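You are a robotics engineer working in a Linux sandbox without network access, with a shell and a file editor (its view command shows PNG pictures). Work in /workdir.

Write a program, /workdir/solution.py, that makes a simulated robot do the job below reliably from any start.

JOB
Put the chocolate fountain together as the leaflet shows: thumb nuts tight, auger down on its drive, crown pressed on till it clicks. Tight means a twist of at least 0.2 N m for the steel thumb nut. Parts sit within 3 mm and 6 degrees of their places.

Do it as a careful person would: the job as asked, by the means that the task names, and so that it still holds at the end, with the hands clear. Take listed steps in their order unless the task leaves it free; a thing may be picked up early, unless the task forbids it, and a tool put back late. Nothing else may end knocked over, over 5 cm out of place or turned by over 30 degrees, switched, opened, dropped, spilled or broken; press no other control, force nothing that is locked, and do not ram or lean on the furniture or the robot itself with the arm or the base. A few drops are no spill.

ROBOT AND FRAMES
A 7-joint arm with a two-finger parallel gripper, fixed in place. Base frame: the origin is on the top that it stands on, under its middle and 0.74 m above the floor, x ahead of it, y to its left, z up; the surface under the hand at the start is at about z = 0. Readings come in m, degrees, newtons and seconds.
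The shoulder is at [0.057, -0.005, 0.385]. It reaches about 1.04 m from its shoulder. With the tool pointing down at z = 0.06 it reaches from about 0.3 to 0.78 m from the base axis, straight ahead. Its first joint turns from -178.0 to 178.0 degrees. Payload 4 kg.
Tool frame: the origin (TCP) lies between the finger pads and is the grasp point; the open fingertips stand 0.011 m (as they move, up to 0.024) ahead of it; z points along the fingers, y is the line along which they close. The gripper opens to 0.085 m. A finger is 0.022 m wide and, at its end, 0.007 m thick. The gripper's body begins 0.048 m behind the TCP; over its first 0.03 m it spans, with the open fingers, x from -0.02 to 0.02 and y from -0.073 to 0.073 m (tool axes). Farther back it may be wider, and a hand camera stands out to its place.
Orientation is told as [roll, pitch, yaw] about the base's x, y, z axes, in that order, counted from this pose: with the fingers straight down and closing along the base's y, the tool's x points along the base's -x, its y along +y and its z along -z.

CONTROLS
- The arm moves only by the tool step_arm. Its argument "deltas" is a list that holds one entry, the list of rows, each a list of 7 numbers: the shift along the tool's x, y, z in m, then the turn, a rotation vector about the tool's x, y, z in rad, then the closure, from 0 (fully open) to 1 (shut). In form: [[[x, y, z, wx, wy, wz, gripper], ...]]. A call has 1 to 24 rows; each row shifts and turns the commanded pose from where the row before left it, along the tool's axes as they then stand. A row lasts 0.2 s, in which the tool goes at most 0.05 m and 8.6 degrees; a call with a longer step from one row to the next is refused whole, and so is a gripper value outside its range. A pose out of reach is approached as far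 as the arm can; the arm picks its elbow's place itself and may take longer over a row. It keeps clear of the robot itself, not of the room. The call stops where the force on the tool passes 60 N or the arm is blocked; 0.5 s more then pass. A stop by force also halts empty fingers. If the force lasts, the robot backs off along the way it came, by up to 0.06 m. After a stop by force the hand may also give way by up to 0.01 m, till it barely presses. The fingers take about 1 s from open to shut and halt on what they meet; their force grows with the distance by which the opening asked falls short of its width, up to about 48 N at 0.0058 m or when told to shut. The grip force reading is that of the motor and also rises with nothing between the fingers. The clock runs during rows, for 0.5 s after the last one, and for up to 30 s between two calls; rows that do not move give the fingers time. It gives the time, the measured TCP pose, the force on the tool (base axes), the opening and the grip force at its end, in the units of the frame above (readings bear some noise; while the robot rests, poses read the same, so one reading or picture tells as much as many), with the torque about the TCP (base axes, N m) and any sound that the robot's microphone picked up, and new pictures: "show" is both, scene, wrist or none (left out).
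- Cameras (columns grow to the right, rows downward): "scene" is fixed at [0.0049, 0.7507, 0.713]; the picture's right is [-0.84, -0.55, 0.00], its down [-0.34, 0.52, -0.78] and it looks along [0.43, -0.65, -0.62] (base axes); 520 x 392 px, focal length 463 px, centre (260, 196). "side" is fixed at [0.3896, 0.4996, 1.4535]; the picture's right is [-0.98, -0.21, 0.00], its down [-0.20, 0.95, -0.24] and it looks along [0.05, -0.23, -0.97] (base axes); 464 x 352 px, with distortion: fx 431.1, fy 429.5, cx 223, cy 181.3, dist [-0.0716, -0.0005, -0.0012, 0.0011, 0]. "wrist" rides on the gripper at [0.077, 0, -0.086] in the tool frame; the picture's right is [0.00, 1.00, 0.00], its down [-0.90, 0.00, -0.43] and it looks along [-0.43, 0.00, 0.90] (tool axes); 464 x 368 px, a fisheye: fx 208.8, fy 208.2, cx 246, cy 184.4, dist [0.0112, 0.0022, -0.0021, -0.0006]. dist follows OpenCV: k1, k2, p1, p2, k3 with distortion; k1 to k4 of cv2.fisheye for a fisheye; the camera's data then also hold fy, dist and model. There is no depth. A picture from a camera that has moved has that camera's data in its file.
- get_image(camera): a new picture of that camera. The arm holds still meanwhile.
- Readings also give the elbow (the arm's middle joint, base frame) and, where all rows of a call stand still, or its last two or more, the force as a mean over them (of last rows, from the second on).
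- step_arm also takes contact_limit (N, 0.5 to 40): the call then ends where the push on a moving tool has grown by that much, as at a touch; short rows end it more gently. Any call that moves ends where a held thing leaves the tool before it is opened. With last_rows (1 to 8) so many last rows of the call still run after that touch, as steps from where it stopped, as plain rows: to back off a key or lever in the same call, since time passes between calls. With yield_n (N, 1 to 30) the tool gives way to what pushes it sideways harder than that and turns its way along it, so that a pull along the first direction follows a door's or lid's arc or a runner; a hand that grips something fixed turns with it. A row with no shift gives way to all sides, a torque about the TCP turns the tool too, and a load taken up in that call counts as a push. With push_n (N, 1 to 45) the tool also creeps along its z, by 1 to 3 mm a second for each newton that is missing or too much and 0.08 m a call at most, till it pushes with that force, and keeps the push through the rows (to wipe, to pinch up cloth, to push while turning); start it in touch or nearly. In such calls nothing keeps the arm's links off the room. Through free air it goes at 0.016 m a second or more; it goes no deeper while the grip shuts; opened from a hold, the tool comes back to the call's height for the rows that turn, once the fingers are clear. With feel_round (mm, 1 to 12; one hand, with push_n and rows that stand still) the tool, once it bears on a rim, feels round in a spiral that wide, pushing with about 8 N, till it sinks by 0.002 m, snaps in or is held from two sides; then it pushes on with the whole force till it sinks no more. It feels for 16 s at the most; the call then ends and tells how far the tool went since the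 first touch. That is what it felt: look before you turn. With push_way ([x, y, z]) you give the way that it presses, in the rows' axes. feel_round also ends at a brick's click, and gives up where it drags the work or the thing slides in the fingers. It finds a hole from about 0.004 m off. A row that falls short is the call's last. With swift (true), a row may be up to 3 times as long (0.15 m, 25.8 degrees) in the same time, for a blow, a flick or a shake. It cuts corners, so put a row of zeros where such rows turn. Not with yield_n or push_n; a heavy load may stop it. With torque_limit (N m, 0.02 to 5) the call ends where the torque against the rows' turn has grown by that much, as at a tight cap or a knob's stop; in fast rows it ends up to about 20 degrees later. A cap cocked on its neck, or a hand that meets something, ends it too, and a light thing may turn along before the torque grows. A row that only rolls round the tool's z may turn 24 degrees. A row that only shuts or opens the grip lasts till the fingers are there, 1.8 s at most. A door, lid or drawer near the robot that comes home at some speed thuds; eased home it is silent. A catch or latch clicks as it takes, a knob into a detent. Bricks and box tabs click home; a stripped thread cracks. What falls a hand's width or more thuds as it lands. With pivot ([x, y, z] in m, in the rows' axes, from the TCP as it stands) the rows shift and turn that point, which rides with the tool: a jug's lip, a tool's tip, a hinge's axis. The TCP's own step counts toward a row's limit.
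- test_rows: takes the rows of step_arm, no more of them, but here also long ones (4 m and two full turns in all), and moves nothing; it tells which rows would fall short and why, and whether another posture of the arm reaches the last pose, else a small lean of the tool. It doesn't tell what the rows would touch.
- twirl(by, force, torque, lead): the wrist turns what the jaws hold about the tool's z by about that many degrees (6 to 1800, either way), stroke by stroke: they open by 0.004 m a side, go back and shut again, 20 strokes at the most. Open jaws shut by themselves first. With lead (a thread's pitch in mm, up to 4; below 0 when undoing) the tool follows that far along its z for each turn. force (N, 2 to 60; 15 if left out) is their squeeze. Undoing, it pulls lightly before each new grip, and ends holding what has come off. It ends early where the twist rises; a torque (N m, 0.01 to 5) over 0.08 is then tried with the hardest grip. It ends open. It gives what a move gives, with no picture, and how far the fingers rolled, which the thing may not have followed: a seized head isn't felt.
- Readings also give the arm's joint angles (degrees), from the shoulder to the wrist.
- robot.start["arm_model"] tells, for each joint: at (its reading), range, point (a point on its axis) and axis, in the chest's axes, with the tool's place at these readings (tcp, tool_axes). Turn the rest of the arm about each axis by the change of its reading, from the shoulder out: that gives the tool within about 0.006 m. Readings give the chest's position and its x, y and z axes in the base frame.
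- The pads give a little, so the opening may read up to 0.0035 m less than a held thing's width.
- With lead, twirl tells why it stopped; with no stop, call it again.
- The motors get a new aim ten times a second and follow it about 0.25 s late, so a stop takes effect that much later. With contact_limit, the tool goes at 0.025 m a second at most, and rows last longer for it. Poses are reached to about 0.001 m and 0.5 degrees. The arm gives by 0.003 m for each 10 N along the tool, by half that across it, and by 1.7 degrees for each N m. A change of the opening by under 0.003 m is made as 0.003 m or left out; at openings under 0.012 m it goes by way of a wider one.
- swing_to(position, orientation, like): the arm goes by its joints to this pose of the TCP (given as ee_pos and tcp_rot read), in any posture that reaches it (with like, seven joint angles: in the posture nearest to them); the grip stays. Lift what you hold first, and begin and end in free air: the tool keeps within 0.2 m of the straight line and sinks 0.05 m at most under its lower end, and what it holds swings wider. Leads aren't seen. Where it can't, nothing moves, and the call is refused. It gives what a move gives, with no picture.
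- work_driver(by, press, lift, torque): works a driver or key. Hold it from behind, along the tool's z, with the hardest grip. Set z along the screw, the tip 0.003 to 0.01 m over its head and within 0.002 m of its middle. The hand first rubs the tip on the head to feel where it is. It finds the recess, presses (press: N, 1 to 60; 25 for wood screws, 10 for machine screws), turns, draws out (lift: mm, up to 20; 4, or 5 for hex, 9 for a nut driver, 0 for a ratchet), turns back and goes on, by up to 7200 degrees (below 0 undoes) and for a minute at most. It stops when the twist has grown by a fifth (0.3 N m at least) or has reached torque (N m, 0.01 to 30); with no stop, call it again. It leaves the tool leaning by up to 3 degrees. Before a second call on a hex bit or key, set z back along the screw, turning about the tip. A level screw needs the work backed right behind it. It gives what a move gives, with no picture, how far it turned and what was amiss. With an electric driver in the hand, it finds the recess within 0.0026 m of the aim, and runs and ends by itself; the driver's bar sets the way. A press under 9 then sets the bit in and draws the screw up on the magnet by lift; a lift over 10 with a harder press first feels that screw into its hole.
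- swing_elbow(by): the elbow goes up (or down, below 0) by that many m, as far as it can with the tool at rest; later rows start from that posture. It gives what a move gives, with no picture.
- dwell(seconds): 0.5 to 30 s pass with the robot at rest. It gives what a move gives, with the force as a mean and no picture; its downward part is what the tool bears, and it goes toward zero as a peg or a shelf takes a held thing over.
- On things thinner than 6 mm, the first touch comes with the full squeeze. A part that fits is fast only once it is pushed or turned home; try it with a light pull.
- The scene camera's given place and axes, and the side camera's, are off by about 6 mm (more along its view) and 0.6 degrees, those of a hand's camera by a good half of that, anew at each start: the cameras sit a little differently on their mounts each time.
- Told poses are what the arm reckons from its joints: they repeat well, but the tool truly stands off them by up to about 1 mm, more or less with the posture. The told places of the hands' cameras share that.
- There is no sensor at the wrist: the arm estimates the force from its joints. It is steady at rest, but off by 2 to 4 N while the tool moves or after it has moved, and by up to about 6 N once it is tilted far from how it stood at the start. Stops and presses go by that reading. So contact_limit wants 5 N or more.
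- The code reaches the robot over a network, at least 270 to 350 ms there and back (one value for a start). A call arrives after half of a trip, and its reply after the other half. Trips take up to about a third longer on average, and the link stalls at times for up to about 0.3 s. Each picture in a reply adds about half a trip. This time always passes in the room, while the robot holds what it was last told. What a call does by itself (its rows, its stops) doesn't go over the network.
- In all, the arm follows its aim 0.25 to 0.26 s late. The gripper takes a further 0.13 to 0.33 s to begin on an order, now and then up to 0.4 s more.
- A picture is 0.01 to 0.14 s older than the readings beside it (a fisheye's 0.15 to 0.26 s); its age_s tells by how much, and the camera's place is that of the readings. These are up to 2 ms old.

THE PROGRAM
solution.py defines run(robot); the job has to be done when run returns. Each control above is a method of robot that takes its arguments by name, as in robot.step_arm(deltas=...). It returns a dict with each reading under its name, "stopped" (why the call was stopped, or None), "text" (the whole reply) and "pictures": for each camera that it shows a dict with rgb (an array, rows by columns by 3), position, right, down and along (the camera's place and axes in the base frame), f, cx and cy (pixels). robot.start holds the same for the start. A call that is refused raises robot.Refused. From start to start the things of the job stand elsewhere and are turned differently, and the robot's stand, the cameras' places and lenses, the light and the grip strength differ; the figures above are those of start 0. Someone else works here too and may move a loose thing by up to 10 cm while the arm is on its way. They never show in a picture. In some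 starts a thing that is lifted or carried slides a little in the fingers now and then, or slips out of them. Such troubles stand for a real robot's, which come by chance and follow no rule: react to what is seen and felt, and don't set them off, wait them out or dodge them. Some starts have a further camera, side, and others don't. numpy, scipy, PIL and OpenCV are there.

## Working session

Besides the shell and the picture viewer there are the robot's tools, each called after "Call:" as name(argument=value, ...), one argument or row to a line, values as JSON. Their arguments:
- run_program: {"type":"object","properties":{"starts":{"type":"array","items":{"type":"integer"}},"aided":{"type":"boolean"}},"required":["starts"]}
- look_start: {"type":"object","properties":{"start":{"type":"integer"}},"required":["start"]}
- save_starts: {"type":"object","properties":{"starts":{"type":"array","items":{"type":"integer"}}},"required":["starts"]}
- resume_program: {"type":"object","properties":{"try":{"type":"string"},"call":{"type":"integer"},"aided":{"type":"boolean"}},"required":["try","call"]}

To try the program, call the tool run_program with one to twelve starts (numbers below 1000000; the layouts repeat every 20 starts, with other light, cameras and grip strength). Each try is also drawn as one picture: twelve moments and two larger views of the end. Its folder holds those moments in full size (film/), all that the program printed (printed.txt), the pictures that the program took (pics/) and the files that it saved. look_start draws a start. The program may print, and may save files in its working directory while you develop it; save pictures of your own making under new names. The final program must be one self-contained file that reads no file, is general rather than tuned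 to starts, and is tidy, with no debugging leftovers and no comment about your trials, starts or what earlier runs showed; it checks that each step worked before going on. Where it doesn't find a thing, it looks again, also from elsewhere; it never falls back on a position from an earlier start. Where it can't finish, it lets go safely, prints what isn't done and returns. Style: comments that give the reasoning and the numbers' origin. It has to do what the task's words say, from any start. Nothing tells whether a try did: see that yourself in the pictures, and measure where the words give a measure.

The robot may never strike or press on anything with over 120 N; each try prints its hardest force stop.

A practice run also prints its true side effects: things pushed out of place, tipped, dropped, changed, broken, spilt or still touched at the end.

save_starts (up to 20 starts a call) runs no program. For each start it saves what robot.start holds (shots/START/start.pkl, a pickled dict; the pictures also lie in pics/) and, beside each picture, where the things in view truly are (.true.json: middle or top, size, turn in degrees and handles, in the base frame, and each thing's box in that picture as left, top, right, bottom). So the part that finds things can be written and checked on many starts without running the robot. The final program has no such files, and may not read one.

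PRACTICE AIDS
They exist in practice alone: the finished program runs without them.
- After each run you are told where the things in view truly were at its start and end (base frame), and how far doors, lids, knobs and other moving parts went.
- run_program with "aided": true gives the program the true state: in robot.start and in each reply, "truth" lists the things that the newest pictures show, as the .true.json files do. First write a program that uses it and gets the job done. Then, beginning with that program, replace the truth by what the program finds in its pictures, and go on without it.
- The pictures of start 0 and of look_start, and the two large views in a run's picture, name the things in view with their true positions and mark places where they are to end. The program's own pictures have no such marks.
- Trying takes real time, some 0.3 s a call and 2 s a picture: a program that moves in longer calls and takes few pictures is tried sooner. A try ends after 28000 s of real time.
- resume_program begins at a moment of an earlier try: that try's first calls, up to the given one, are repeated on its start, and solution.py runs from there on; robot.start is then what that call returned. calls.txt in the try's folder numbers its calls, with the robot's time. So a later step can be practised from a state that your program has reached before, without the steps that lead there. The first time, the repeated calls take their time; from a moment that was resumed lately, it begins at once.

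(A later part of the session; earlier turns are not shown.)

```bash
cd /workdir && cat src/d_view.py src/e_parts.py
```

```text
# ---------------------------------------------------------------------------- pictures

def blurred(image, sigma):
    return cv2.GaussianBlur(image, (0, 0), sigma)


def sample(image, uv):
    """The image's values at a two-dimensional array of pixel places."""
    return cv2.remap(image, uv.astype(np.float32), None, cv2.INTER_LINEAR)


def edge_tensor(image, sigma, reach, floor):
    """Per pixel the products of the slopes (xx, xy, yy), summed over the colours.

    They are scaled by the strongest edge within `reach` pixels, so that a faint edge on dull
    steel counts nearly as much as a glint.  `floor` is the slope of the picture's grain.
    """
    smooth = blurred(image, sigma)
    gx, gy = (cv2.Sobel(smooth, cv2.CV_32F, *order, scale=1 / 8) for order in ((1, 0), (0, 1)))
    tensor = np.dstack([(a * b).mean(axis=2) for a, b in ((gx, gx), (gx, gy), (gy, gy))])
    strongest = cv2.dilate(tensor[..., 0] + tensor[..., 2], np.ones((2 * reach + 1,) * 2))
    return tensor / (blurred(strongest, reach / 2) + floor ** 2)[..., None]


class View:
    """A picture of the hand camera, and where it was taken from."""

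    def __init__(self, picture, p, axes, opening, mount):
        self.rgb = picture['rgb'].astype(np.float32)
        self.told = (np.array(picture['position']),
                     np.array([picture[name] for name in ('right', 'down', 'along')]))
        self.focal = np.array([picture['f'], picture['fy']])
        self.centre = np.array([picture['cx'], picture['cy']])
        self.lens = [*picture['dist'][::-1], 1]
        self.hand = placed(hand_balls(opening), p, axes)
        self.hand = self.hand[(self.hand[:, :3] - p) @ axes[:, 2] > -0.085]
        self.tensors = {}
        self.set_mount(mount)

    def set_mount(self, mount):
        """mount: how the camera's true place and turn differ from the told ones, in its axes."""
        position, basis = self.told
        self.origin, self.basis = position + mount[:3] @ basis, rot_of(mount[3:]).T @ basis

    def pixels(self, points):
        own = (points - self.origin) @ self.basis.T
        off = np.hypot(own[..., 0], own[..., 1]) + 1e-12
        angle = np.arctan2(off, own[..., 2])
        scale = angle * np.polyval(self.lens, angle * angle) / off
        return own[..., :2] * scale[..., None] * self.focal + self.centre

    def sights(self, uv):
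        """The lines of sight through pixels."""
        flat = (uv - self.centre) / self.focal
        bent = np.linalg.norm(flat, axis=-1, keepdims=True) + 1e-12
        angle = bent / np.polyval(self.lens, bent * bent)
        angle = bent / np.polyval(self.lens, angle * angle)
        return np.concatenate([flat / bent * np.sin(angle), np.cos(angle)], -1) @ self.basis

    @cached_property
    def in_lens(self):
        """1 inside the fisheye's image circle, which ends 63 degrees off its axis."""
        mask = np.zeros(self.rgb.shape[:2], np.float32)
        cv2.circle(mask, tuple(map(int, self.centre)), int(1.1 * self.focal[0]), 1, -1)
        mask[:2], mask[-2:], mask[:, :2], mask[:, -2:] = 0, 0, 0, 0
        return mask

    @cached_property
    def open_view(self):
        """1 where the picture shows the room and not the hand."""
        mask = self.in_lens.copy()
        for ball, uv in zip(self.hand, self.pixels(self.hand[:, :3])):
            size = self.focal[0] * (ball[3] + 0.002) / np.linalg.norm(ball[:3] - self.origin)
            cv2.circle(mask, tuple(map(int, uv)), int(size) + 1, 0, -1)
        return mask

    def edges(self, blur):
        """The edge tensor at twice the picture's size, so that it can be read between pixels.

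        With a blur (pixels) it serves a search in steps, and the hand's own edges are left out.
        """
        if blur not in self.tensors:
            large = cv2.resize(self.rgb, None, fx=2, fy=2, interpolation=cv2.INTER_CUBIC)
            tensor = edge_tensor(large, 1.4 if blur else 1.0, 3, 1.5)
            if blur:
                room = cv2.resize(self.open_view, None, fx=2, fy=2)
                tensor = blurred(tensor * room[..., None], 2 * blur)
            self.tensors[blur] = tensor
        return self.tensors[blur]

    def shows(self, points):
        """For each point whether it is in the picture and not behind the hand."""
        sight = points - self.origin
        far = np.linalg.norm(sight, axis=1, keepdims=True)
        offsets = self.hand[:, :3] - self.origin
        along = np.minimum(sight / far @ offsets.T, far)
        miss = (offsets ** 2).sum(axis=1) - 2 * along * (sight / far @ offsets.T) + along ** 2
        hidden = (miss < (self.hand[:, 3] + 0.0005) ** 2).any(axis=1)
        return (sample(self.in_lens, self.pixels(points)[None])[0] > 0.9) & ~hidden

    def hues(self, grid):
        """The shares of red, green and blue at a two-dimensional array of points."""
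        rgb = sample(self.rgb, self.pixels(grid)) + 10      # so that black comes out grey
        return rgb / rgb.sum(axis=-1, keepdims=True)

    def edge_match(self, points, tangents, blur=0):
        """0 to 1 for each point of a drawn edge: how well the picture has an edge along it."""
        uv = self.pixels(points)
        way = self.pixels(points + 1e-4 * tangents) - uv
        x, y = way[..., 0], way[..., 1]
        t = sample(self.edges(blur), 2 * uv + 0.5)
        across = (t[..., 0] * y * y - 2 * t[..., 1] * x * y + t[..., 2] * x * x) / (x * x + y * y)
        # An edge that crosses the drawn one speaks against it.
        return np.maximum(2 * across - t[..., 0] - t[..., 2], -0.1)


# ---------------------------------------------------------------------------- fitting shapes

Pose = namedtuple('Pose', 'foot axes score')


def circle(radius, z, x=0.0):
    """A level circle as rows (point, tangent)."""
    a = np.linspace(0, 2 * np.pi, int(np.clip(2600 * radius, 20, 90)), endpoint=False)
    c, s = np.cos(a), np.sin(a)
    return np.c_[x + radius * c, radius * s, z + 0 * a, -s, c, 0 * a]


def line(a, b):
    way = np.subtract(b, a)
    count = min(int(np.linalg.norm(way) / 0.002) + 2, 24)
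    return np.c_[np.linspace(a, b, count), np.tile(way / np.linalg.norm(way), (count, 1))]


class Shape:
    """The edges that a thing shows, about the middle of its foot.  Sizes are given in mm.

    circles: (radius, z) or (radius, z, x).  rods, of which the two flanks show: (radius, bottom,
    top, x).  body, which hides edges and is in the arm's way: rings (inner, outer, bottom, top).
    """

    def __init__(self, circles, body=(), rods=(), lines=()):
        self.body, self.rods = np.array(body) / 1000, np.array(rods) / 1000
        self.edges = np.vstack([circle(*np.divide(c, 1000)) for c in circles]
                               + [line(*ends) for ends in np.array(lines) / 1000])
        self.radius = max([ring[1] for ring in self.body], default=0)
        self.height = self.edges[:, 2].max()
        self.long = self.height > 0.1

    def foot_height(self, tilt):
        """How high the middle of its foot is above its lowest point when it is tilted."""
        c, s = np.cos(np.radians(tilt)), np.sin(np.radians(tilt))
        return max(outer * s - z * c for _, outer, *ends in self.body for z in ends)

    def wire(self, eye):
        """The edges in sight from a point of the thing's own frame."""
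        wire = [self.edges]
        for radius, bottom, top, x in self.rods:
            to_eye = eye - [x, 0, 0]
            off = np.degrees(np.arccos(radius / max(np.hypot(*to_eye[:2]), radius)))
            for side in (off, -off) if off else ():
                flank = [x, 0, 0] + radius * heading(bearing(to_eye) + side)
                wire.append(line(at(flank, bottom), at(flank, top)))
        wire = np.vstack(wire)
        sight = eye - wire[:, :3]
        sight /= np.linalg.norm(sight, axis=1, keepdims=True)
        way = wire[:, None, :3] + np.geomspace(0.001, 0.2, 40)[:, None] * sight[:, None]
        rho, z = np.hypot(way[..., 0], way[..., 1]), way[..., 2]
        hidden = np.zeros(rho.shape, bool)
        for inner, outer, bottom, top in self.body:
            hidden |= (rho > inner + 1e-4) & (rho < outer - 1e-4) & (z > bottom) & (z < top)
        hidden[0] = False       # never none at all
        return wire[~hidden.any(axis=1)]


def fit(views, shape, foot, axes, spread):
    """The pose near the given one that lays a shape's edges best on those in the pictures.

    spread: how far off it may be, along its own x, y, z in mm and about them in degrees.
    The score runs from 0 to 1; it is lowered where little of the thing is in sight.
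    """
    wires = [shape.wire((view.origin - foot) @ axes) for view in views]
    seen = [wire[view.shows(foot + wire[:, :3] @ axes.T)] for view, wire in zip(views, wires)]
    if not any(map(len, seen)):
        return Pose(foot, axes, 0.0)
    count = max(sum(map(len, seen)), 0.6 * max(map(len, wires)))
    spread = np.r_[np.divide(spread[:3], 1000), np.radians(spread[3:])]
    middle = np.vstack(seen)[:, :3].mean(axis=0) * UP      # turns about it shift the edges least

    def poses(changes):
        turned = axes @ rot_of(changes[:, 3:])
        return foot + (changes[:, :3] + middle) @ axes.T - turned @ middle, turned

    def scores(changes):
        feet, turned = poses(changes)
        turned = turned.transpose(0, 2, 1)
        return sum(view.edge_match(feet[:, None] + own[:, :3] @ turned, own[:, 3:] @ turned).sum(1)
                   for view, own in zip(views, seen) if len(own)) / count

    # A cloud of poses is drawn together round its best ones; unlike a descent it gets past the
    # side peaks that the reflections in the steel make.
    rng = np.random.default_rng(0)
    cloud = rng.normal(size=(900, 6))
    for shrink in 0.3 * 0.68 ** np.arange(10):
        value = scores(cloud * spread) - 0.004 * (cloud[:, spread > 0] ** 2).sum(axis=1)
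        best = cloud[np.argsort(-value)[:16]]
        parent, other, one, two = rng.integers(16, size=(4, 240))
        cloud = np.vstack([best, best[np.minimum(parent, other)] + 0.4 * (best[one] - best[two])
                           + shrink * rng.normal(size=(240, 6))])
    feet, turned = poses(best[:1] * spread)
    return Pose(feet[0], turned[0], float(scores(best[:1] * spread)[0]))


def rough_scores(views, shape, feet, axes, coarse=1):
    """Scores of a shape at many places close to each other; what is out of sight counts 0."""
    total = np.zeros(len(feet))
    for view in views:
        wire = shape.wire((view.origin - feet.mean(axis=0)) @ axes)
        wire = wire[::len(wire) // 70 + 1]
        total += view.edge_match(feet[:, None] + wire[:, :3] @ axes.T, wire[:, 3:] @ axes.T,
                                 blur=0.6 * coarse).mean(axis=1)
    return total


def level_grid(centre, reach, step, z):
    ticks = np.arange(-reach, reach, step)
    return np.dstack(np.meshgrid(centre[0] + ticks, centre[1] + ticks, z, indexing='ij'))


def search(views, shape, centre, reach, ground, tilt):
    """Likely poses of a round shape that stands or lies at a tilt, the best first.

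    ground gives for level places the height of what it rests on, or nan where it cannot be.
    """
    # Steps of 1.5 pixels; a long shape that lies needs many headings and gets by with 3 pixels.
    coarse = 2 if tilt and shape.long else 1
    step = 0.007 * coarse * min(np.linalg.norm(view.origin - centre) for view in views)
    grid = level_grid(centre, reach, step, 0.0)
    grid[..., 2] = ground(grid[..., :2]) + shape.foot_height(tilt)
    found = []
    for yaw in range(0, 360, 15 if coarse == 1 else 5) if tilt % 180 else (0,):
        axes = rot_z(yaw) @ rot_of([np.radians(tilt), 0, 0])
        feet, scores = grid - at(axes[:, 2], 0) * shape.height / 2, np.zeros(grid.shape[:2])
        for i, j in itertools.product(range(0, len(grid), 24), repeat=2):
            tile, free = feet[i:i + 24, j:j + 24], np.isfinite(grid[i:i + 24, j:j + 24, 2])
            if free.any():
                scores[i:i + 24, j:j + 24][free] = rough_scores(views, shape, tile[free], axes,
                                                                coarse)
        peaks = (scores == maximum_filter(scores, 7)) & (scores > 0.4 * scores.max())
        found += [Pose(foot, axes, score) for foot, score in zip(feet[peaks], scores[peaks])]
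    return sorted(found, key=lambda pose: -pose.score)


def odd_spots(views, grid, radius):
    """For a grid of 2 mm, how much each place is unlike the ground all round it, in every view.

    From afar, a small part that has fallen over is just such a spot.
    """
    size, spots = int(radius / 0.002) + 4, []
    ring = cv2.circle(np.zeros((2 * size + 1,) * 2, np.uint8), (size, size), size, 1)
    for view in views:
        uv = view.pixels(grid)
        plan = blurred(np.dstack([np.log(sample(view.rgb, uv).mean(axis=2) + 20),
                                  8 * view.hues(grid)]), 1.2)       # hues differ far less
        unlike = plan - np.clip(plan, cv2.erode(plan, ring), cv2.dilate(plan, ring))
        unlike = np.linalg.norm(unlike, axis=2) * (sample(view.open_view, uv) > 0.9)
        spots.append(blurred(unlike, 0.25 * size))      # glints lie differently in each view
    return np.min(spots, axis=0)


def best_turn(views, shape, foot):
    """The axes at which a shape that is the same after half a turn fits best."""
    return max((rot_z(yaw) for yaw in range(0, 180, 2)),
               key=lambda axes: rough_scores(views, shape, foot[None], axes)[0])


def green_board(view):
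    """Middle, axes and half sizes of the green board that the small parts lie on, or None."""
    grid = level_grid(view.origin, 0.7, 0.004, BOARD_TOP)
    # Green makes up 0.38 of the board's colour, and no more than 0.34 of anything near it.
    green = (view.hues(grid)[..., 1] > 0.358) & (sample(view.open_view, view.pixels(grid)) > 0.9)
    green = cv2.morphologyEx(green.astype(np.uint8), cv2.MORPH_OPEN, np.ones((3, 3)))
    count, labels, stats, _ = cv2.connectedComponentsWithStats(green)
    if count < 2 or stats[1:, cv2.CC_STAT_AREA].max() * 0.004 ** 2 < 0.03:
        return None
    inside = grid[labels == 1 + stats[1:, cv2.CC_STAT_AREA].argmax()]
    middle, sizes, yaw = cv2.minAreaRect(inside[:, :2].astype(np.float32))
    return at(middle, BOARD_TOP), rot_z(yaw), np.array(sizes) / 2


def printed_points(first, second):
    """Places of the corners of print and the like, from two pictures taken a few cm apart."""
    greys = [cv2.cvtColor(v.rgb, cv2.COLOR_RGB2GRAY).astype(np.uint8) for v in (first, second)]
    room = cv2.erode(first.open_view, np.ones((13, 13))).astype(np.uint8)
    here = cv2.goodFeaturesToTrack(greys[0], 1500, 0.004, 4, mask=room)
    there = cv2.calcOpticalFlowPyrLK(*greys, here, None, winSize=(13, 13))[0]
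    back = cv2.calcOpticalFlowPyrLK(*greys[::-1], there, None, winSize=(13, 13))[0]
    same = np.linalg.norm(back - here, axis=2)[:, 0] < 0.5
    a, b = first.sights(here[same, 0]), second.sights(there[same, 0])
    across = np.cross(a, b)
    far = ((np.cross(second.origin - first.origin, b) * across).sum(axis=1)
           / ((across ** 2).sum(axis=1) + 1e-12))
    points = first.origin + far[:, None] * a
    return points[np.linalg.norm(second.pixels(points) - there[same, 0], axis=1) < 0.7]


# ---------------------------------------------------------------------------- the fountain

STUD = 52       # mm from the bowl's middle to each stud, and from the column's to each hole


def tier_shape(rim):
    return Shape([(19.8, 42), (22.4, 42), (19.8, 24.5), (rim - 0.5, 3)],
                 [(19.8, 22.4, 24.5, 42), (20, rim / 2 + 12, 0, 22), (20, rim - 4, 0, 8),
                  (20, rim, 0, 3)])


COLUMN_FOOT = [((a * x0, y0, 3), (a * x1, y1, 3)) for a in (1, -1)
               for x0, y0, x1, y1 in ((24, 12, 64, 12), (24, -12, 64, -12), (66, -10, 66, 10))]
SHAPES = {
    'bowl': Shape([(104, 93.5), (98.8, 92), (89.5, 67)], [(98.8, 104, 0, 92)]),
    'studs': Shape([(r, z, x) for r, z in ((7.5, 72), (3, 93)) for x in (STUD, -STUD)],
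                   rods=[(*rod, x) for rod in ((7.5, 60, 72), (3, 74, 93)) for x in (STUD, -STUD)]),
    'seal': Shape([(12.8, 8), (6.5, 7.5), (12.8, 0), (6.5, 0)], [(6.5, 12.8, 0, 7.5)]),
    'column': Shape([(17.3, 170), (19, 170), (4, 3, STUD), (4, 3, -STUD)],
                    [(17.3, 19, 0, 170), (0, 23, 42, 47)], [(19, 55, 165, 0)], COLUMN_FOOT),
    'tube': Shape([(17.3, 170), (19, 170)], [(17.3, 19, 0, 170)], [(19, 55, 165, 0)]),
    # Seen from above, a lying column shows its flanks best, and its foot only edge-on.
    'lying column': Shape([(19, 170), (23, 45)], [(0, 19, 0, 170)],
                          [(19, z, z + 36, 0) for z in (5, 55, 93, 131)], COLUMN_FOOT[::3]),
    'nut': Shape([(13.2, 15), (4.3, 15), (13.2, 5), (7.8, 0), (4.3, 0)],
                 [(4.3, 13.2, 5, 15), (4.3, 7.8, 0, 5)], [(13.2, 6, 14, 0), (7.8, 1, 4, 0)]),
    'auger': Shape([(6, 200), (14.3, 33)], [(0, 13.8, 33, 160), (0, 6, 0, 200)],
                   [(6, 170, 200, 0), (14, 36, 150, 0)]),
    'tip': Shape([(6, 200)], [(0, 6, 0, 200)], [(6, 178, 200, 0)]),
    'large': tier_shape(70),
    'middle': tier_shape(56),
    'small': tier_shape(43.5),
    'sleeve': Shape([(23, 23), (19.8, 23), (22.8, 0), (19.8, 0)], [(19.8, 22.8, 0, 23)]),
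    'crown': Shape([(28.5, 28), (27, 28), (21, 13), (12, 12.5), (22.6, 13), (22.6, 0), (19.5, 0)],
                   [(27, 28.5, 20, 28), (22, 27, 14, 20), (19.5, 22.6, 0, 14),
                    (12, 22.6, 10.5, 12.4)], [(22.6, 1, 11, 0)]),
}
SMALL_PARTS = ('seal', 'sleeve 1', 'sleeve 2', 'column', 'auger', 'crown', 'nut 1', 'nut 2')
TIERS = ('large', 'middle', 'small')
# The tilts at which a part lies by itself once it has fallen over, and the most that it may have
# while it leans on something.  Seal and sleeves are the same upside down.
RESTS = {'column': (91.8,), 'auger': (90,), 'seal': (90,), 'sleeve': (90,), 'nut': (90, 180),
         'crown': (77, 180)}
MOST_TILT = {'column': 110, 'auger': 110, 'seal': 75, 'sleeve': 75, 'nut': 165, 'crown': 165,
             'large': 30, 'middle': 30, 'small': 45}
# Scores above which a search takes a thing as found; shiny steel scores lower than dull faces.
SURE = {'bowl': 0.28, 'seal': 0.38, 'column': 0.26, 'nut': 0.42, 'auger': 0.26, 'large': 0.28,
        'middle': 0.28, 'small': 0.26, 'sleeve': 0.29, 'crown': 0.26}


def kind(name):
    return name.split()[0]


def tilt_of(pose):
    return float(np.degrees(np.arccos(np.clip(pose.axes[2, 2], -1, 1))))


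def stands(pose):
    return tilt_of(pose) < 8


def rests(name):
    return (0, *RESTS.get(kind(name), ()))


def leans(name, tilt):
    return min(abs(tilt - rest) for rest in rests(name)) > 2.5


def sure(name, pose):
    """The score that a part reaches at least; a fallen nut mirrors the ground and loses edges."""
    return SURE[kind(name)] * (0.55 if kind(name) == 'nut' and not stands(pose) else 1)


def middle_of(name, pose):
    return pose.foot + SHAPES[kind(name)].height / 2 * pose.axes[:, 2]


def leeway(name, pose, mm):
    """The spread for the fit of a resting part whose place may be off by some mm."""
    spin = min(mm, 2) * (name == 'column')          # the rest are round
    swerve = mm if SHAPES[kind(name)].long else 3 * mm
    if leans(name, tilt_of(pose)):
        return 0.7 * mm, 0.7 * mm, 0.7 * mm, 0.6 * swerve, 0.6 * swerve, 3 * spin
    if 45 < tilt_of(pose) < 135:
        return mm, 0.2 * mm, 1.5 * mm, 0.15 * mm, swerve, 3 * spin
    return mm, mm, 0, 0, 0, spin


def body_balls(name):
    """A part as balls about its foot."""
    rods = []
    for inner, outer, bottom, top in SHAPES[kind(name)].body:
        radius = min((outer - inner) / 2 + 0.002, 0.012)
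        inset = min(radius, (top - bottom) / 2)
        rods += [beads(at((outer - radius) * heading(a), bottom + inset),
                       at((outer - radius) * heading(a), top - inset), max(radius, 0.005))
                 for a in range(0, 360, 45)]
    if name == 'column':
        rods.append(beads((-0.058, 0, 0.006), (0.058, 0, 0.006), 0.012))
    return np.vstack(rods)


def right_colour(name, views, pose):
    """Whether the colours at a pose go with a part: edges alone take one ring for another."""
    def ring(radius, z):
        return pose.foot + circle(radius, z)[None, :, :3] @ pose.axes.T

    if kind(name) == 'sleeve':
        # Its dark rim has about half the brightness of the picture's light parts; steel has more.
        shades = [np.median(sample(view.rgb, view.pixels(ring(0.0214, 0.022))))
                  / np.percentile(view.rgb, 90) for view in views]
        if min(shades) > 0.63:
            return False
    # Red makes up half of the colour of the seal's top face, and a third of anything grey.
    red = max(np.median(view.hues(ring(0.0097, 0.008))[..., 0]) for view in views) > 0.44
    return red == (name == 'seal')
```

```bash
cd /workdir && cat src/f_bench.py
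```

```text
# ---------------------------------------------------------------------------- finding things

def view_pose(target, distance, side, lean):
    """The hand's pose that has the target in the picture's upper half, clear of the fingers."""
    axes = hand_axes(side, lean)
    sight = axes @ rot_y(-17.5) @ UP        # 8 degrees above the camera's axis
    return target - distance * sight - axes @ CAMERA_IN_HAND, axes


class Bench:
    """Where the things are, as far as the hand camera has told."""

    def __init__(self, arm):
        self.arm, self.room = arm, arm.room
        self.mount = np.zeros(6)
        self.things = {}
        self.board = None
        self.high_views = []
        self.places = []        # where the parts stood at first, which is level ground

    def look(self):
        arm = self.arm
        picture = arm.robot.get_image(camera='wrist')['pictures']['wrist']
        return View(picture, arm.p, arm.axes, min(arm.gap, WIDEST), self.mount)

    def look_at(self, target, distance, turn=0, lean=-10, aside=0.0):
        """A picture of a place, as near to the wanted viewpoint as the arm gets.

        turn: where the camera is to be, counted from the robot's side of the target.
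        aside: how far the target is to lie off the picture's middle.
        """
        options, hand = [], self.arm.balls()
        for more, swerve, tip in itertools.product((0, 0.04, 0.1, 0.18), (0, 20, -20, 45, -45, 90),
                                                   (0, -12, 12, -25, 25)):
            side = bearing(-target) + turn + swerve
            pose = view_pose(target + aside * heading(side + 90), distance + more, side, lean + tip)
            if self.room.clearance(placed(hand, *pose)) > 0.026:
                options.append((1500 * more + 3 * abs(swerve) + 2 * abs(tip), [pose], None))
        self.arm.go_to_best(options)
        return self.look()

    def look_aside(self):
        """A picture from 5 cm to the side, and as much higher as the hand needs to get there."""
        (p, axes), hand = self.arm.aim, self.arm.balls()
        poses = [(p + rise * UP + aside * axes[:, 1], axes)
                 for rise in (0.03, 0.06, 0.1, 0.15) for aside in (0.05, -0.05)]
        self.arm.go_to_best([(50 * rank, [pose], None) for rank, pose in enumerate(poses)
                             if self.room.clearance(placed(hand, *pose)) > 0.026])
        return self.look()

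    def note(self, name, pose):
        self.things[name] = pose
        x, y, z = pose.foot
        if stands(pose):
            rings = [(x, y, inner, outer, z + bottom, z + top)
                     for inner, outer, bottom, top in SHAPES[kind(name)].body]
            rings += [(*(pose.foot + s * pose.axes[:, 0])[:2], 0, 0.015, z, z + 0.003)
                      for s in (-0.055, -0.032, 0.032, 0.055) if name == 'column']
        else:
            rings = [(x, y, 0, r, z - r, z + r)
                     for x, y, z, r in placed(body_balls(name), pose.foot, pose.axes)]
        self.room.rings[name] = rings

    def forget(self, name):
        self.things.pop(name, None)
        self.room.rings.pop(name, None)

    def note_board(self, view):
        self.board = green_board(view) or self.board
        if self.board:
            self.room.blocks['board'] = block(*self.board, BOARD_TOP)

    def on_board(self, xy):
        middle, axes, half = self.board
        return (np.abs((xy[..., :2] - middle[:2]) @ axes[:2, :2]) < half).all(axis=-1)

    def ground(self, name, xy, tilt=0):
        """Height of the ground under a part at level places; nan where it cannot be."""
        on_board, radius = self.on_board(xy), SHAPES[kind(name)].radius
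        z = np.where(on_board, BOARD_TOP, TRAY_TOP if name in TIERS else 0)
        if name == 'auger' and not tilt:            # it stands only in its hole in the board
            z = np.where(on_board, 0.004, np.nan)
        for other, pose in self.things.items():
            off = np.linalg.norm(xy - middle_of(other, pose)[:2], axis=-1)
            if other != name:
                z[off < SHAPES[kind(other)].radius + 0.7 * radius] = np.nan
            if other == 'bowl' and kind(name) in ('seal', 'nut') and self.high_views:
                z[(off > 0.03) & (off < 0.08)] = BOWL_FLOOR         # where one may have dropped
        return z

    def sightings(self, name, views, centre, reach, tilt):
        """The poses at about a tilt, round a place, in which a thing fits the pictures best."""
        shape = SHAPES['lying column' if name == 'column' and tilt else kind(name)]
        any_turn = name == 'column' and not tilt
        # What leans may have its lower end on the table, beside the board.
        guesses = [guess for drop in (0, BOARD_TOP)[:1 + leans(name, tilt)]
                   for guess in search(views, SHAPES['tube'] if any_turn else shape, centre, reach,
                                       lambda xy: self.ground(name, xy, tilt) - drop, tilt)]
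        guesses = [guess for guess in guesses if guess.foot[2] > shape.foot_height(tilt) - 0.001]
        guesses.sort(key=lambda pose: -pose.score)
        for guess in guesses[:3 if leans(name, tilt) else 16 if tilt % 180 else 8]:
            axes = best_turn(views, shape, guess.foot) if any_turn else guess.axes
            pose = fit(views, shape, guess.foot, axes, leeway(name, guess, 2.5))
            if right_colour(name, views, pose):
                # A pose that is free to turn every way finds more edges by chance.
                yield pose._replace(score=pose.score * (0.87 if leans(name, tilt) else 1))

    def find(self, name, views, centre, reach, tilts=(0,)):
        """Look for a thing round a place and note it; true if it is there."""
        found = [pose for tilt in tilts for pose in self.sightings(name, views, centre, reach, tilt)]
        if len(tilts) > 1: DBG('find',name,[(int(tilt_of(p)),int(bearing(p.axes[:,2])),round(p.score,2)) for p in sorted(found,key=lambda p:-p.score)[:12:2]])
        found = [pose for pose in found if pose.score > sure(name, pose)]
        if found:
            self.note(name, max(found, key=lambda pose: pose.score))
        return bool(found)

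    def calibrate(self, views, names, spread):
        """Find the camera's true place on the hand from small round parts seen from many sides."""
        sightings = []
        marks = np.array([self.things[name].foot + 0.012 * UP for name in names])
        for view, (index, name) in itertools.product(views, enumerate(names)):
            pose = fit([view], SHAPES[kind(name)], self.things[name].foot, UPRIGHT,
                       (spread, spread, 0, 0, 0, 0))
            if pose.score > SURE[kind(name)]:
                sightings.append((view, index, view.pixels(pose.foot + 0.012 * UP)))

        def misses(x):
            for view in views:
                view.set_mount(x[:6])
            moved = marks + np.c_[x[6:].reshape(-1, 2), np.zeros(len(marks))]
            pixels = np.ravel([view.pixels(moved[index]) - uv for view, index, uv in sightings])
            # Sightings scatter by 0.25 pixels; the mount is told to be good to 4 mm, 0.35 degrees.
            return np.r_[pixels / 0.25, x[:3] / 0.004, x[3:6] / np.radians(0.35), x[6:] / 0.05]

        start = np.r_[self.mount, np.zeros(2 * len(marks))]
        x = least_squares(misses, start, loss='soft_l1', x_scale=0.001).x
        misses(x)
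        self.mount = x[:6]
        for name, shift in zip(names, x[6:].reshape(-1, 2)):
            self.note(name, self.things[name]._replace(foot=self.things[name].foot + at(shift, 0)))

    def note_leaflet(self, points):
        """Mark whatever stands high and is none of the fountain's parts: that is the leaflet."""
        points = points[(points[:, 2] > 0.04) & (points[:, 2] < 0.32) & ~self.on_board(points)
                        & (np.hypot(points[:, 0], points[:, 1]) > 0.22)]
        for name, pose in self.things.items():
            off = np.linalg.norm(points[:, :2] - pose.foot[:2], axis=1)
            points = points[off > SHAPES[kind(name)].radius + 0.04]
        company = (np.linalg.norm(points[:, None] - points, axis=2) < 0.04).sum(axis=1)
        posts = {tuple(p[:2] // 0.03): p for p in sorted(points[company > 4], key=lambda p: p[2])}
        self.room.rings['leaflet'] = [(x, y, 0, 0.03, 0, z + 0.02) for x, y, z in posts.values()]

    def survey(self):
        """Find everything from above, where the hand cannot meet anything."""
        arm = self.arm
        self.room.blocks['unknown'] = np.array([[*UP, TALLEST]])
        arm.shift(max(0.42 - arm.p[2], 0.01) * UP)
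        # The stand may face the table or look along it to the right: either way, half left is free.
        views = []
        for direction in (45, 20, 70):
            views.append(self.look_at(0.5 * heading(direction), 0.6, lean=-5))
            self.note_board(views[-1])
            if self.board and self.find('bowl', views[-1:], self.board[0], 0.6):
                break
        else:
            raise Trouble('the base and the board of parts are not in sight')
        views.append(self.look_at(self.board[0], 0.42))
        self.note_board(views[-1])
        middle, bowl = self.board[0], self.things['bowl'].foot
        marks = [name for name in ('seal', 'sleeve 1', 'sleeve 2')
                 if self.find(name, views[-1:], middle, 0.22)]
        views.append(self.look_at(middle, 0.42, turn=-100))
        # The tiers and the leaflet lie beyond the base: two pairs of pictures look that way.
        back, beyond = heading(bearing(middle - bowl)), []
        for ahead, lean in ((0.2, 0), (0.45, 20)):
            target = bowl - ahead * back
            beyond.append(self.look_at(target, 0.62, wrap(bearing(back) - bearing(-target)), lean))
            arm.shift(0.035 * back)
            beyond.append(self.look())
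        self.calibrate(views + beyond[:2], marks, 4)
        for name in SMALL_PARTS:
            if name not in self.things:
                self.find(name, views[-2:], middle, 0.22)
        for name in TIERS:
            self.find(name, beyond[::2], bowl - 0.3 * back, 0.33)
        points = np.vstack([printed_points(*beyond[:2]), printed_points(*beyond[2:])])
        self.note_leaflet(points)
        del self.room.blocks['unknown']
        # The tallest first: while the hand keeps above that one, it is above the others too.
        for name in sorted(SMALL_PARTS + TIERS, key=lambda name: -SHAPES[kind(name)].height):
            if name not in self.things:
                self.find_again(name, bowl - 0.3 * back if name in TIERS else middle)
                self.note_leaflet(points)
        self.high_views = views
        self.places = [pose.foot for name, pose in self.things.items()
                       if stands(pose) and name not in ('bowl', 'auger')]

    def look_closely(self):
        """Calibrate the camera from near by."""
        names = [name for name, pose in self.things.items()
                 if kind(name) in ('seal', 'sleeve', 'nut') and stands(pose)]
        middle = np.mean([self.things[name].foot for name in names], axis=0) + 0.012 * UP
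        # Opposite sides tell the camera's sideways offset; shifts tell its distance and roll.
        views = [self.look_at(middle, 0.21, turn, lean, aside) for turn, lean, aside in
                 ((-80, 10, 0.09), (-80, 10, -0.09), (80, -15, -0.09), (80, -15, 0.09))]
        self.calibrate(self.high_views + views, names, 2)

    def measure_base(self, shown):
        """Measure the base from opposite sides, so that errors of the camera's mount cancel.

        shown: what tells its turn, the bare 'studs' or the 'column'; None if that is hidden.
        """
        shape = SHAPES['bowl']
        for _ in range(2):
            old = self.things['bowl']
            views = [self.look_at(at(old.foot, 0.075), 0.2 if shown == 'studs' else 0.3, turn, -17)
                     for turn in (70, -70)]
            guesses = [old] + search(views, shape, old.foot, 0.03, lambda xy: 0, 0)[:4]
            seen = [max((fit([view], shape, guess.foot, UPRIGHT, (2, 2, 0, 0, 0, 0))
                         for guess in guesses), key=lambda pose: pose.score) for view in views]
            DBG('base views',fm(1000*(seen[0].foot-seen[1].foot)[:2]),'%.2f %.2f'%(seen[0].score,seen[1].score))
            # The two differ by up to 4 mm; farther apart, the worse one is a false match.
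            best = max(seen, key=lambda pose: pose.score)
            foot = np.mean([pose.foot for pose in seen if apart(pose.foot, best.foot) < 0.006], 0)
            if best.score > SURE['bowl']:
                break
            self.find_again('bowl', old.foot)
        else:
            raise Trouble('the base cannot be measured')
        turn = 0
        if shown:
            shape, place = SHAPES[shown], at(foot, 0 if shown == 'studs' else 0.072)
            axes = fit(views, shape, place, best_turn(views, shape, place),
                       (0.3, 0.3, 0, 0, 0, 2)).axes
            turn = wrap(bearing(axes[:, 0]) - bearing(old.axes[:, 0]), 180)     # studs keep order
        DBG('base moved',fm(1000*(foot-old.foot)[:2]),'turn %.1f'%turn,'at',fm(1000*foot[:2]),'%.1f'%bearing((rot_z(turn) @ old.axes)[:,0]))
        self.note('bowl', Pose(foot, rot_z(turn) @ old.axes, best.score))

    def still_there(self, name, view):
        """Measure a resting part afresh in a close picture; false if it is not as it was noted."""
        old, shape = self.things[name], SHAPES[kind(name)]
        pose = fit([view], shape, old.foot, old.axes, leeway(name, old, 3))
        DBG('there',name,fm(1000*(pose.foot-old.foot)),'%.2f'%pose.score)
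        if pose.score < 0.7 * sure(name, pose):
            return False
        if kind(name) == 'nut' and stands(old):
            # From afar it looks the same upside down; from near, that scores 0.65 of the truth.
            other = fit([view], shape, old.foot + shape.height * UP, old.axes @ rot_y(180),
                        leeway(name, old, 3))
            DBG('ends',name,'%.2f %.2f'%(pose.score,other.score))
            if other.score > 0.85 * pose.score:
                return False
        self.note(name, pose)
        return True

    def likely_spots(self, name, views, near, reach):
        """Where a part may be, by pictures from afar: where its shape fits, and at odd spots."""
        shape = SHAPES[kind(name)]
        seen = sorted((pose for tilt in (rests(name) if shape.long else (0,))
                       for pose in self.sightings(name, views, near, reach, tilt)),
                      key=lambda pose: -pose.score)
        DBG('far',name,[(fm(1000*middle_of(name,p)),int(tilt_of(p)),round(p.score,2)) for p in seen[:3]])
        spots = [middle_of(name, pose) for pose in seen if pose.score > 0.6 * SURE[kind(name)]]
        if not shape.long:
            grid = level_grid(near, reach + 2 * shape.radius, 0.002, 0.0)
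            ground = self.ground(name, grid[..., :2])
            grid[..., 2] = np.nan_to_num(ground, nan=BOARD_TOP) + min(0.8 * shape.radius, 0.023)
            odd = odd_spots(views, grid, shape.radius)
            peaks = ((odd == maximum_filter(odd, 15)) & (odd > 0.02) & np.isfinite(ground)
                     & (np.abs(grid - near)[..., :2].max(axis=2) < reach))
            DBG('spots',[(fm(1000*s),'%.2f'%o) for s,o in zip(grid[peaks][np.argsort(-odd[peaks])[:4]],-np.sort(-odd[peaks]))])
            ahead = int(bool(seen) and seen[0].score > SURE[kind(name)])
            spots[ahead:ahead] = grid[peaks][np.argsort(-odd[peaks])[:3]]
        return [spot for index, spot in enumerate(spots)
                if all(apart(spot, other) > 0.015 for other in spots[:index])][:4]

    def find_closely(self, name, spot):
        """See from two sides, near by, whether a part is at a spot and how it stands or lies."""
        shape = SHAPES[kind(name)]
        step = 10 if shape.long else 15
        tilts = [tilt for tilt in range(0, MOST_TILT[kind(name)] + 1, step) if leans(name, tilt)]
        try:
            views = [self.look_at(spot, max(0.16, 1.3 * shape.height, 3 * shape.radius), turn, 30)
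                     for turn in (45, -45)]
        except Trouble:         # a spot that the hand cannot get near to is passed over
            return False
        reach = 0.04 if shape.long else min(shape.radius + 0.005, 0.03)
        return self.find(name, views, spot, reach, (*rests(name), *tilts))

    def find_again(self, name, near):
        """Look for a thing round a place, then farther off, each time from two sides."""
        self.forget(name)
        # Till it is found, the hand keeps above wherever it may stand.
        top = TALLEST if name == 'bowl' else BOARD_TOP + SHAPES[kind(name)].height
        self.room.rings[name] = [(*near[:2], 0, 0.22, 0, top)]
        for distance, reach, turns in ((0.3, 0.14, (0, 70)), (0.45, 0.3, (-70, 30))):
            views = [self.look_at(at(near, 0.02), distance, turn) for turn in turns]
            for other, pose in list(self.things.items()):       # a neighbour may have been moved
                if (self.on_board(pose.foot) and stands(pose) and apart(pose.foot, near) < 0.14
                        and fit(views, SHAPES[kind(other)], pose.foot, pose.axes,
                                leeway(other, pose, 2)).score < 0.7 * SURE[kind(other)]):
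                    DBG('neighbour gone',other)
                    self.find(other, views, pose.foot, 0.12)
            if name == 'bowl':
                found = self.find(name, views, near, reach)
            else:
                found = any(self.find_closely(name, spot)
                            for spot in self.likely_spots(name, views, near, reach))
            if found:
                DBG('found',name,fm(1000*middle_of(name,self.things[name])),'tilt %.0f'%tilt_of(self.things[name]),'%.2f'%self.things[name].score)
                return
        raise Trouble(f'the {kind(name)} is not to be found')
```

```bash
cd /workdir && cat src/g_hand.py
```

```text
# ---------------------------------------------------------------------------- handling parts

# width: as the jaws read it.  hold: height of the grip above the part's foot.  depth: how far
# ahead of the TCP that point lies.  leans: of the hand, the preferred one first.  mouth: height
# in the part of the hole that has to find its mate.  play: half of what that hole forgives.
Grip = namedtuple('Grip', 'width hold depth leans mouth play')
GRIPS = {
    'seal': Grip(0.026, 0.0065, 0.0205, (0, 8, -8), 0, 0.002),
    'column': Grip(0.038, 0.152, 0.008, (15, 22, 8, 30), 0, 0.0008),
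    'nut': Grip(0.026, 0.011, 0.018, (20, 26, 32, 38, 44), 0, 0.001),
    'auger': Grip(0.012, 0.188, 0.018, (0, 10, -10, 18, -18), 0, 0.002),
    # What goes down the column is held from the side, so that the palm passes the auger's tip.
    'large': Grip(0.045, 0.040, 0.011, (-62, -66, -58), 0.0245, 0.0012),
    'middle': Grip(0.045, 0.040, 0.011, (-54, -58, -50, -62), 0.0245, 0.0012),
    'small': Grip(0.045, 0.040, 0.011, (-42, -35, -50, -58), 0.0245, 0.0012),
    'sleeve': Grip(0.0455, 0.018, 0.011, (-56, -60, -52, -45, -64), 0, 0.0012),
    'crown': Grip(0.055, 0.022, 0.010, (0, 8, -8, 16), 0, 0.0015),
}
# A long part that lies is gripped at a slant and brought upright on the way; the column is then
# held nearer to its balance.
LYING_GRIPS = {'column': GRIPS['column']._replace(hold=0.1, leans=(45, 52, 40, 60)),
               'auger': GRIPS['auger']._replace(leans=(45, -45, 35, -55, 55, -65))}
SKIRT_GRIP = GRIPS['crown']._replace(width=0.045, hold=0, depth=0.018)     # when it is upside down
ALL_SIDES = range(0, 360, 15)


def grip_pose(grip, foot, side, lean, top=UP, ground=None):
    """The hand's pose on a part whose axis points along `top`."""
    axes, point = hand_axes(side, lean), foot + grip.hold * top
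    # The pads, 0.022 wide, keep their lower corner 2 mm above the ground or the part's foot.
    corner = (fingertip(grip.width) - grip.depth) * -axes[2, 2] + 0.011 * abs(axes[2, 0])
    point[2] = max(point[2], (foot[2] if ground is None else ground) + corner + 0.002)
    return point - grip.depth * axes[:, 2], axes


class Hand:
    """Takes a part, keeps track of how it sits in the fingers, and sets it down."""

    def __init__(self, bench):
        self.bench, self.arm, self.room = bench, bench.arm, bench.room
        self.name = None        # of the held part
        self.part = None        # its Pose in the tool frame
        self.source = None      # the hand's pose where it was taken
        self.grip = None
        self.regripped = []

    def opening(self, spare):
        return min(self.grip.width + spare, WIDEST)

    def crowding(self, pose, lift, spare, skip):
        """A cost for how near the open hand comes to other things on its way down to a pose."""
        ground = 'board' if self.bench.on_board(pose[0] + 0.018 * pose[1][:, 2]) else 'table'
        hand = hand_balls(self.opening(spare))
        gap = min(self.room.clearance(placed(hand, *raised(pose, h)), (ground, *skip))
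                  for h in np.linspace(0, lift, 4))
        return 3000 * max(0, 0.012 - gap) if gap > 0.003 else np.inf

    def slanted_ways(self, name, part, lean, after):
        """The ways down onto a tilted part such that a turn from `lean` to `after` raises it."""
        tilt, top, ways = tilt_of(part), part.axes[:, 2], []
        ground = max(part.foot[2] - SHAPES[kind(name)].foot_height(tilt),
                     BOARD_TOP * self.bench.on_board(part.foot + self.grip.hold * top))
        sides = ALL_SIDES if tilt > 172 else [bearing(top) + 180 * (after > lean)]
        for side, (rise, cost) in itertools.product(sides, ((0, 0), (0.005, 100))):
            pose = raised(grip_pose(self.grip, part.foot, side, lean, top, ground), rise)
            ways.append((cost + self.crowding(pose, 0.06, 0.024, [name]),
                         [raised(pose, 0.06), pose], after))
        return ways

    def ways_to_take(self, name, lean):
        """The ways down onto a part that give the hand this lean once the part is upright."""
        part = self.bench.things[name]
        if not stands(part):
            return [way for first in (lean - tilt_of(part), lean + tilt_of(part)) if abs(first) < 62
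                    for way in self.slanted_ways(name, part, first, lean)]
        across = bearing(part.axes[:, 1])
        poses = [grip_pose(self.grip, part.foot, side, lean)
                 for side in ((across, across + 180) if name == 'column' else ALL_SIDES)]
        return [(self.crowding(pose, 0.06, 0.024, [name]), [raised(pose, 0.06), pose], lean)
                for pose in poses]

    def ways_to_tip(self, name, part):
        """The ways to grip a short fallen part, each with the lean at which to set it down again.

        The hand turns by a right angle at most, so what is upside down goes onto its side first.
        The flat seal needs less, for it drops onto its face.  Where the hand has no room to turn,
        the part only gets a better place.
        """
        tilt = tilt_of(part)
        turn = min(tilt - 90 * (tilt > 105), 40 if name == 'seal' else 90)
        ways = [(cost + 400, *way) for cost, *way in self.slanted_ways(name, part, 0, 0)]
        for middle, half in itertools.product((0, -10, 15, -25, 30), (turn / 2, -turn / 2)):
            if -60 < middle - abs(half) and middle + abs(half) < 50:
                ways += self.slanted_ways(name, part, middle - half, middle + half)
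        return ways

    def tip(self, lean):
        """Set the held part down at this lean, on a near and free place, ready to be taken."""
        arm, name, ways = self.arm, self.name, []

        def merit(place):
            free = self.room.clearance(np.array([[*place, 0]]), ('board', 'table'))
            return min(free - SHAPES[kind(name)].radius, 0.05) - 0.05 * apart(place, arm.p)

        for place, side in itertools.product(sorted(self.bench.places, key=merit)[-3:], ALL_SIDES):
            axes = hand_axes(side, lean)
            part = Pose(place, axes @ self.part.axes, 1)
            part = part._replace(foot=place + SHAPES[kind(name)].foot_height(tilt_of(part)) * UP)
            pose = (part.foot - axes @ self.part.foot, axes)
            cost = self.crowding(pose, 0.06, 0.016, []) - 3000 * merit(place)
            if tilt_of(part) > 60:
                then = next(arm.ranked(self.ways_to_tip(name, part), arm.q), None)
                cost += then.cost if then else np.inf
            ways.append((cost, [raised(pose, 0.06), pose], None))
        arm.touch_down(arm.go_to_best(ways).poses[1])
        self.let_go()
        self.withdraw()

    def best_lean(self, name, places):
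        """The lean that suits both where the part is and places(lean), where it is to go."""
        arm, costs = self.arm, {}
        for rank, lean in enumerate(self.grip.leans):
            if costs and min(costs.values()) < 25 * rank + 60:
                break
            pick = next(arm.ranked(self.ways_to_take(name, lean), arm.q), None)
            place = pick and next(arm.ranked(places(lean), pick.q), None)
            if place:
                costs[lean] = pick.cost + place.cost + 25 * rank
        if not costs:
            raise Trouble('no grip for it is within reach')
        return min(costs, key=costs.get)

    def come_to(self, name, ways):
        """Bring the open jaws round a part.  Returns the way taken, or None if the part is not
        as it was noted."""
        arm, bench = self.arm, self.bench
        old = bench.things[name]
        arm.jaws(self.opening(0.024))
        way = arm.go_to_best(ways)
        if bench.still_there(name, bench.look()):
            new, (p, axes) = bench.things[name], way.poses[1]
            turn = rot_z(bearing(new.axes[:, 0]) - bearing(old.axes[:, 0]))
            pose = (new.foot + turn @ (p - old.foot), turn @ axes)
            arm.move(raised(pose, 0.04))
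            if (not arm.move(pose, step=0.005, contact_limit=10)
                    and bench.still_there(name, bench.look())
                    and np.linalg.norm(bench.things[name].foot - new.foot) < 0.005):
                return way
            arm.move(raised(pose, 0.06))
        print(f'{name}: not as it was, looking again')
        bench.find_again(name, middle_of(name, old))
        return None

    def lift(self, name):
        """Shut the jaws on a part, note how it sits in them, and lift it."""
        arm, bench = self.arm, self.bench
        self.source = arm.aim
        arm.jaws(max(self.grip.width - 0.012, 0))       # far enough under its width for full force
        if abs(arm.gap - self.grip.width) > 0.004:
            raise Trouble(f'the jaws closed to {1000 * arm.gap:.0f} mm')
        # The jaws have centred it.  It still rests, so one picture tells its place exactly.
        part, across = bench.things[name], arm.axes[:, 1]
        held = part.foot + part.axes[:, 2] * (part.axes[:, 2] @ (arm.p - part.foot))
        spin = 0 if name == 'column' else wrap(bearing(across @ part.axes), 180)
        bench.forget(name)
        self.name = name
        self.hold(fit([bench.look()], SHAPES[kind(name)],
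                      part.foot - across * (across @ (held - arm.p)), part.axes @ rot_z(spin),
                      leeway(name, part, 0.6)))
        if outside(PLATE, placed(arm.load, *arm.aim)) < 0.005:
            self.draw_out()
        if arm.move(raised(self.source, 0.06), step=0.005, contact_limit=20):
            raise Trouble('it is caught on something')

    def draw_out(self):
        """Move the held part sideways, just above the ground, till it is clear of the plate."""
        (p, axes), balls = self.source, self.arm.balls()

        def merit(shift):
            gaps = [self.room.clearance(placed(balls, p + share * shift, axes), skip)
                    for share, skip in ((0.5, ('board', 'table', 'plate')), (1, ('board', 'table')))]
            return min(*gaps, 0.008) - 0.02 * np.linalg.norm(shift)

        shift = max((far * heading(side) for far in np.arange(0.01, 0.08, 0.01)
                     for side in ALL_SIDES), key=merit)
        self.arm.move(raised(self.source, 0.006), step=0.003)
        if self.arm.shift(shift, step=0.005, contact_limit=SLIDE):
            raise Trouble('it is caught on something')
        self.source = (p + shift, axes)
        DBG('drawn out',fm(1000*shift),'%.4f'%merit(shift))

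    def take(self, name, places):
        """Pick a part up so that it can go to places(lean); returns that lean."""
        bench = self.bench
        for _ in range(9):          # a nut that lies upside down takes four rounds
            part, self.grip = bench.things[name], GRIPS[kind(name)]
            if name in LYING_GRIPS and not stands(part):
                self.grip = LYING_GRIPS[name]
            if name == 'crown' and tilt_of(part) > 105:
                self.grip = SKIRT_GRIP
            if stands(part) or name in LYING_GRIPS:
                lean = self.best_lean(name, places)
                if self.come_to(name, self.ways_to_take(name, lean)):
                    self.lift(name)
                    return lean
            elif way := self.come_to(name, self.ways_to_tip(name, part)):
                print(f'{name}: it has fallen over, turning it up')
                self.lift(name)
                self.tip(way.extra)
                bench.find_again(name, middle_of(name, bench.things[name]))
        raise Trouble('could not get hold of it')

    def hold(self, pose):
        arm = self.arm
        self.part = Pose((pose.foot - arm.p) @ arm.axes, arm.axes.T @ pose.axes, pose.score)
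        arm.load = placed(body_balls(self.name), self.part.foot, self.part.axes)

    def held_pose(self):
        arm = self.arm
        return Pose(arm.p + arm.axes @ self.part.foot, arm.axes @ self.part.axes, self.part.score)

    def holds(self):
        return bool(self.name) and abs(self.arm.gap - self.grip.width) < 0.006

    def check_hold(self, view):
        """See whether the part has slid in the fingers, and note how it sits now."""
        name, old, grip = self.name, self.held_pose(), self.grip
        if not self.holds():
            raise Lost('the jaws are empty')
        # Its own x runs from pad to pad: it can sink, and pivot about that line.  One picture
        # tells distance poorly, so a shift along the line of sight is read as sinking.
        pivot, spin = {'auger': (0.5, 0), 'nut': (0.5, 0), 'column': (1.5, 2)}.get(kind(name), (2, 0))
        new = fit([view], SHAPES[kind(name)], old.foot, old.axes, (0.5, 0.3, 3, pivot, 0.2, spin))
        if new.score < 0.7 * old.score:
            wide = fit([view], SHAPES[kind(name)], old.foot, old.axes,
                       (0.7, 3, 6, 3.5 * pivot, 0.5, spin))
            new = wide if wide.score > new.score + 0.05 else new
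        holes = np.array([[side * STUD / 1000 * (name == 'column'), 0, grip.mouth]
                          for side in (1, -1)])
        shifts = new.foot - old.foot + holes @ (new.axes - old.axes).T
        sunk, aside = abs(shifts[0, 2]), np.hypot(*shifts.T[:2]).max()
        tilt = np.degrees(np.linalg.norm(np.cross(old.axes[:, 2], new.axes[:, 2])))
        DBG('hold',name,fm(1000*shifts.mean(0)@old.axes),'%.1f'%(1000*aside),'tilt %.1f'%tilt,'s %.2f/%.2f'%(new.score,old.score))
        if new.score < 0.2:
            return
        if sunk > 0.0025 and kind(name) in ('column', 'nut') and self.regripped.count(name) < 2:
            # Their holes forgive less than such a reading may be off: they get a new grip.
            self.regripped.append(name)
            raise Trouble('it has slid in the fingers')
        if aside > grip.play or sunk > 0.003 or tilt > 5:
            self.hold(new._replace(score=old.score))

    def pose_for(self, foot, yaw=None):
        """The hand's nearest pose that has the part upright with its foot at a place."""
        axes = self.arm.aim[1]
        axes = rot_of(np.cross(axes @ self.part.axes[:, 2], UP)) @ axes
        if yaw is not None:
            axes = rot_z(wrap(yaw - bearing(axes @ self.part.axes[:, 0]), 180)) @ axes
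        return foot - axes @ self.part.foot, axes

    def sink(self, place, z, step, limit, yaw=None):
        """Lower the part toward a height till it meets something; the height that it got to."""
        self.arm.move(self.pose_for(at(place, z), yaw), step=step, contact_limit=limit)
        return self.held_pose().foot[2]

    def enter(self, place, rim, past, yaw):
        """Start the part on its mate; where it is stopped, try round about.  Returns where.

        rim: height of its foot when it meets its mate.  past: a height that shows it is on.
        """
        offsets = [np.zeros(3)] + [2 * self.grip.play * ring * heading(a + 30 * ring)
                                   for ring in (1, 2) for a in (0, 180, 60, 240, 120, 300)]
        for offset in offsets:
            self.sink(place + offset, rim + 0.008, 0.005, SLIDE, yaw)
            self.check_hold(self.bench.look())
            self.sink(place + offset, rim + 0.006, 0.005, SLIDE, yaw)
            stop = self.sink(place + offset, past - 0.004, 0.002, TOUCH, yaw)
            DBG('enter',self.name,fm(1000*offset[:2]),'stop %.1f'%(1000*stop),fm(self.arm.force))
            if stop < past:
                return place + offset
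            self.arm.shift(max(rim + 0.006 - stop, 0.004) * UP, step=0.004)
        raise Trouble('it does not go onto its place')

    def set_down(self, place, early):
        """Lower the part till it bears on its place, which may be up to `early` higher."""
        stop = self.held_pose().foot[2]
        for _ in range(4):          # rubbing on the way down can end a move as a touch does
            if stop > place[2] + early + 0.006:
                stop = self.sink(place, place[2] + early + 0.003, 0.005, SLIDE)
        for _ in range(3):
            stop = self.sink(place, place[2] - 0.010, 0.002, TOUCH)
            DBG('down',self.name,'stop %.1f'%(1000*(stop-place[2])),fm(self.arm.force))
            if stop < place[2] + early:
                break
        if not place[2] - 0.008 < stop < place[2] + early + 0.005:
            raise Trouble('it does not come to rest at the right height')

    def let_go(self):
        """Open the jaws; the part is noted where they leave it."""
        self.bench.note(self.name, self.held_pose())
        self.name, self.arm.load = None, None
        self.arm.jaws(self.opening(0.016))

    def withdraw(self):
        arm = self.arm
        back = arm.aim[0] - 0.03 * arm.aim[1][:, 2]
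        with suppress(OutOfReach):      # the next way is planned from where the hand got to
            arm.move((back, arm.aim[1]), (back + 0.03 * UP, arm.aim[1]), step=0.015)

    def put_back(self):
        """Return the held part to where it was taken."""
        self.arm.go_to_best([(0, [raised(self.source, 0.06), self.source], None)])
        self.arm.touch_down(self.source)
        self.let_go()
```

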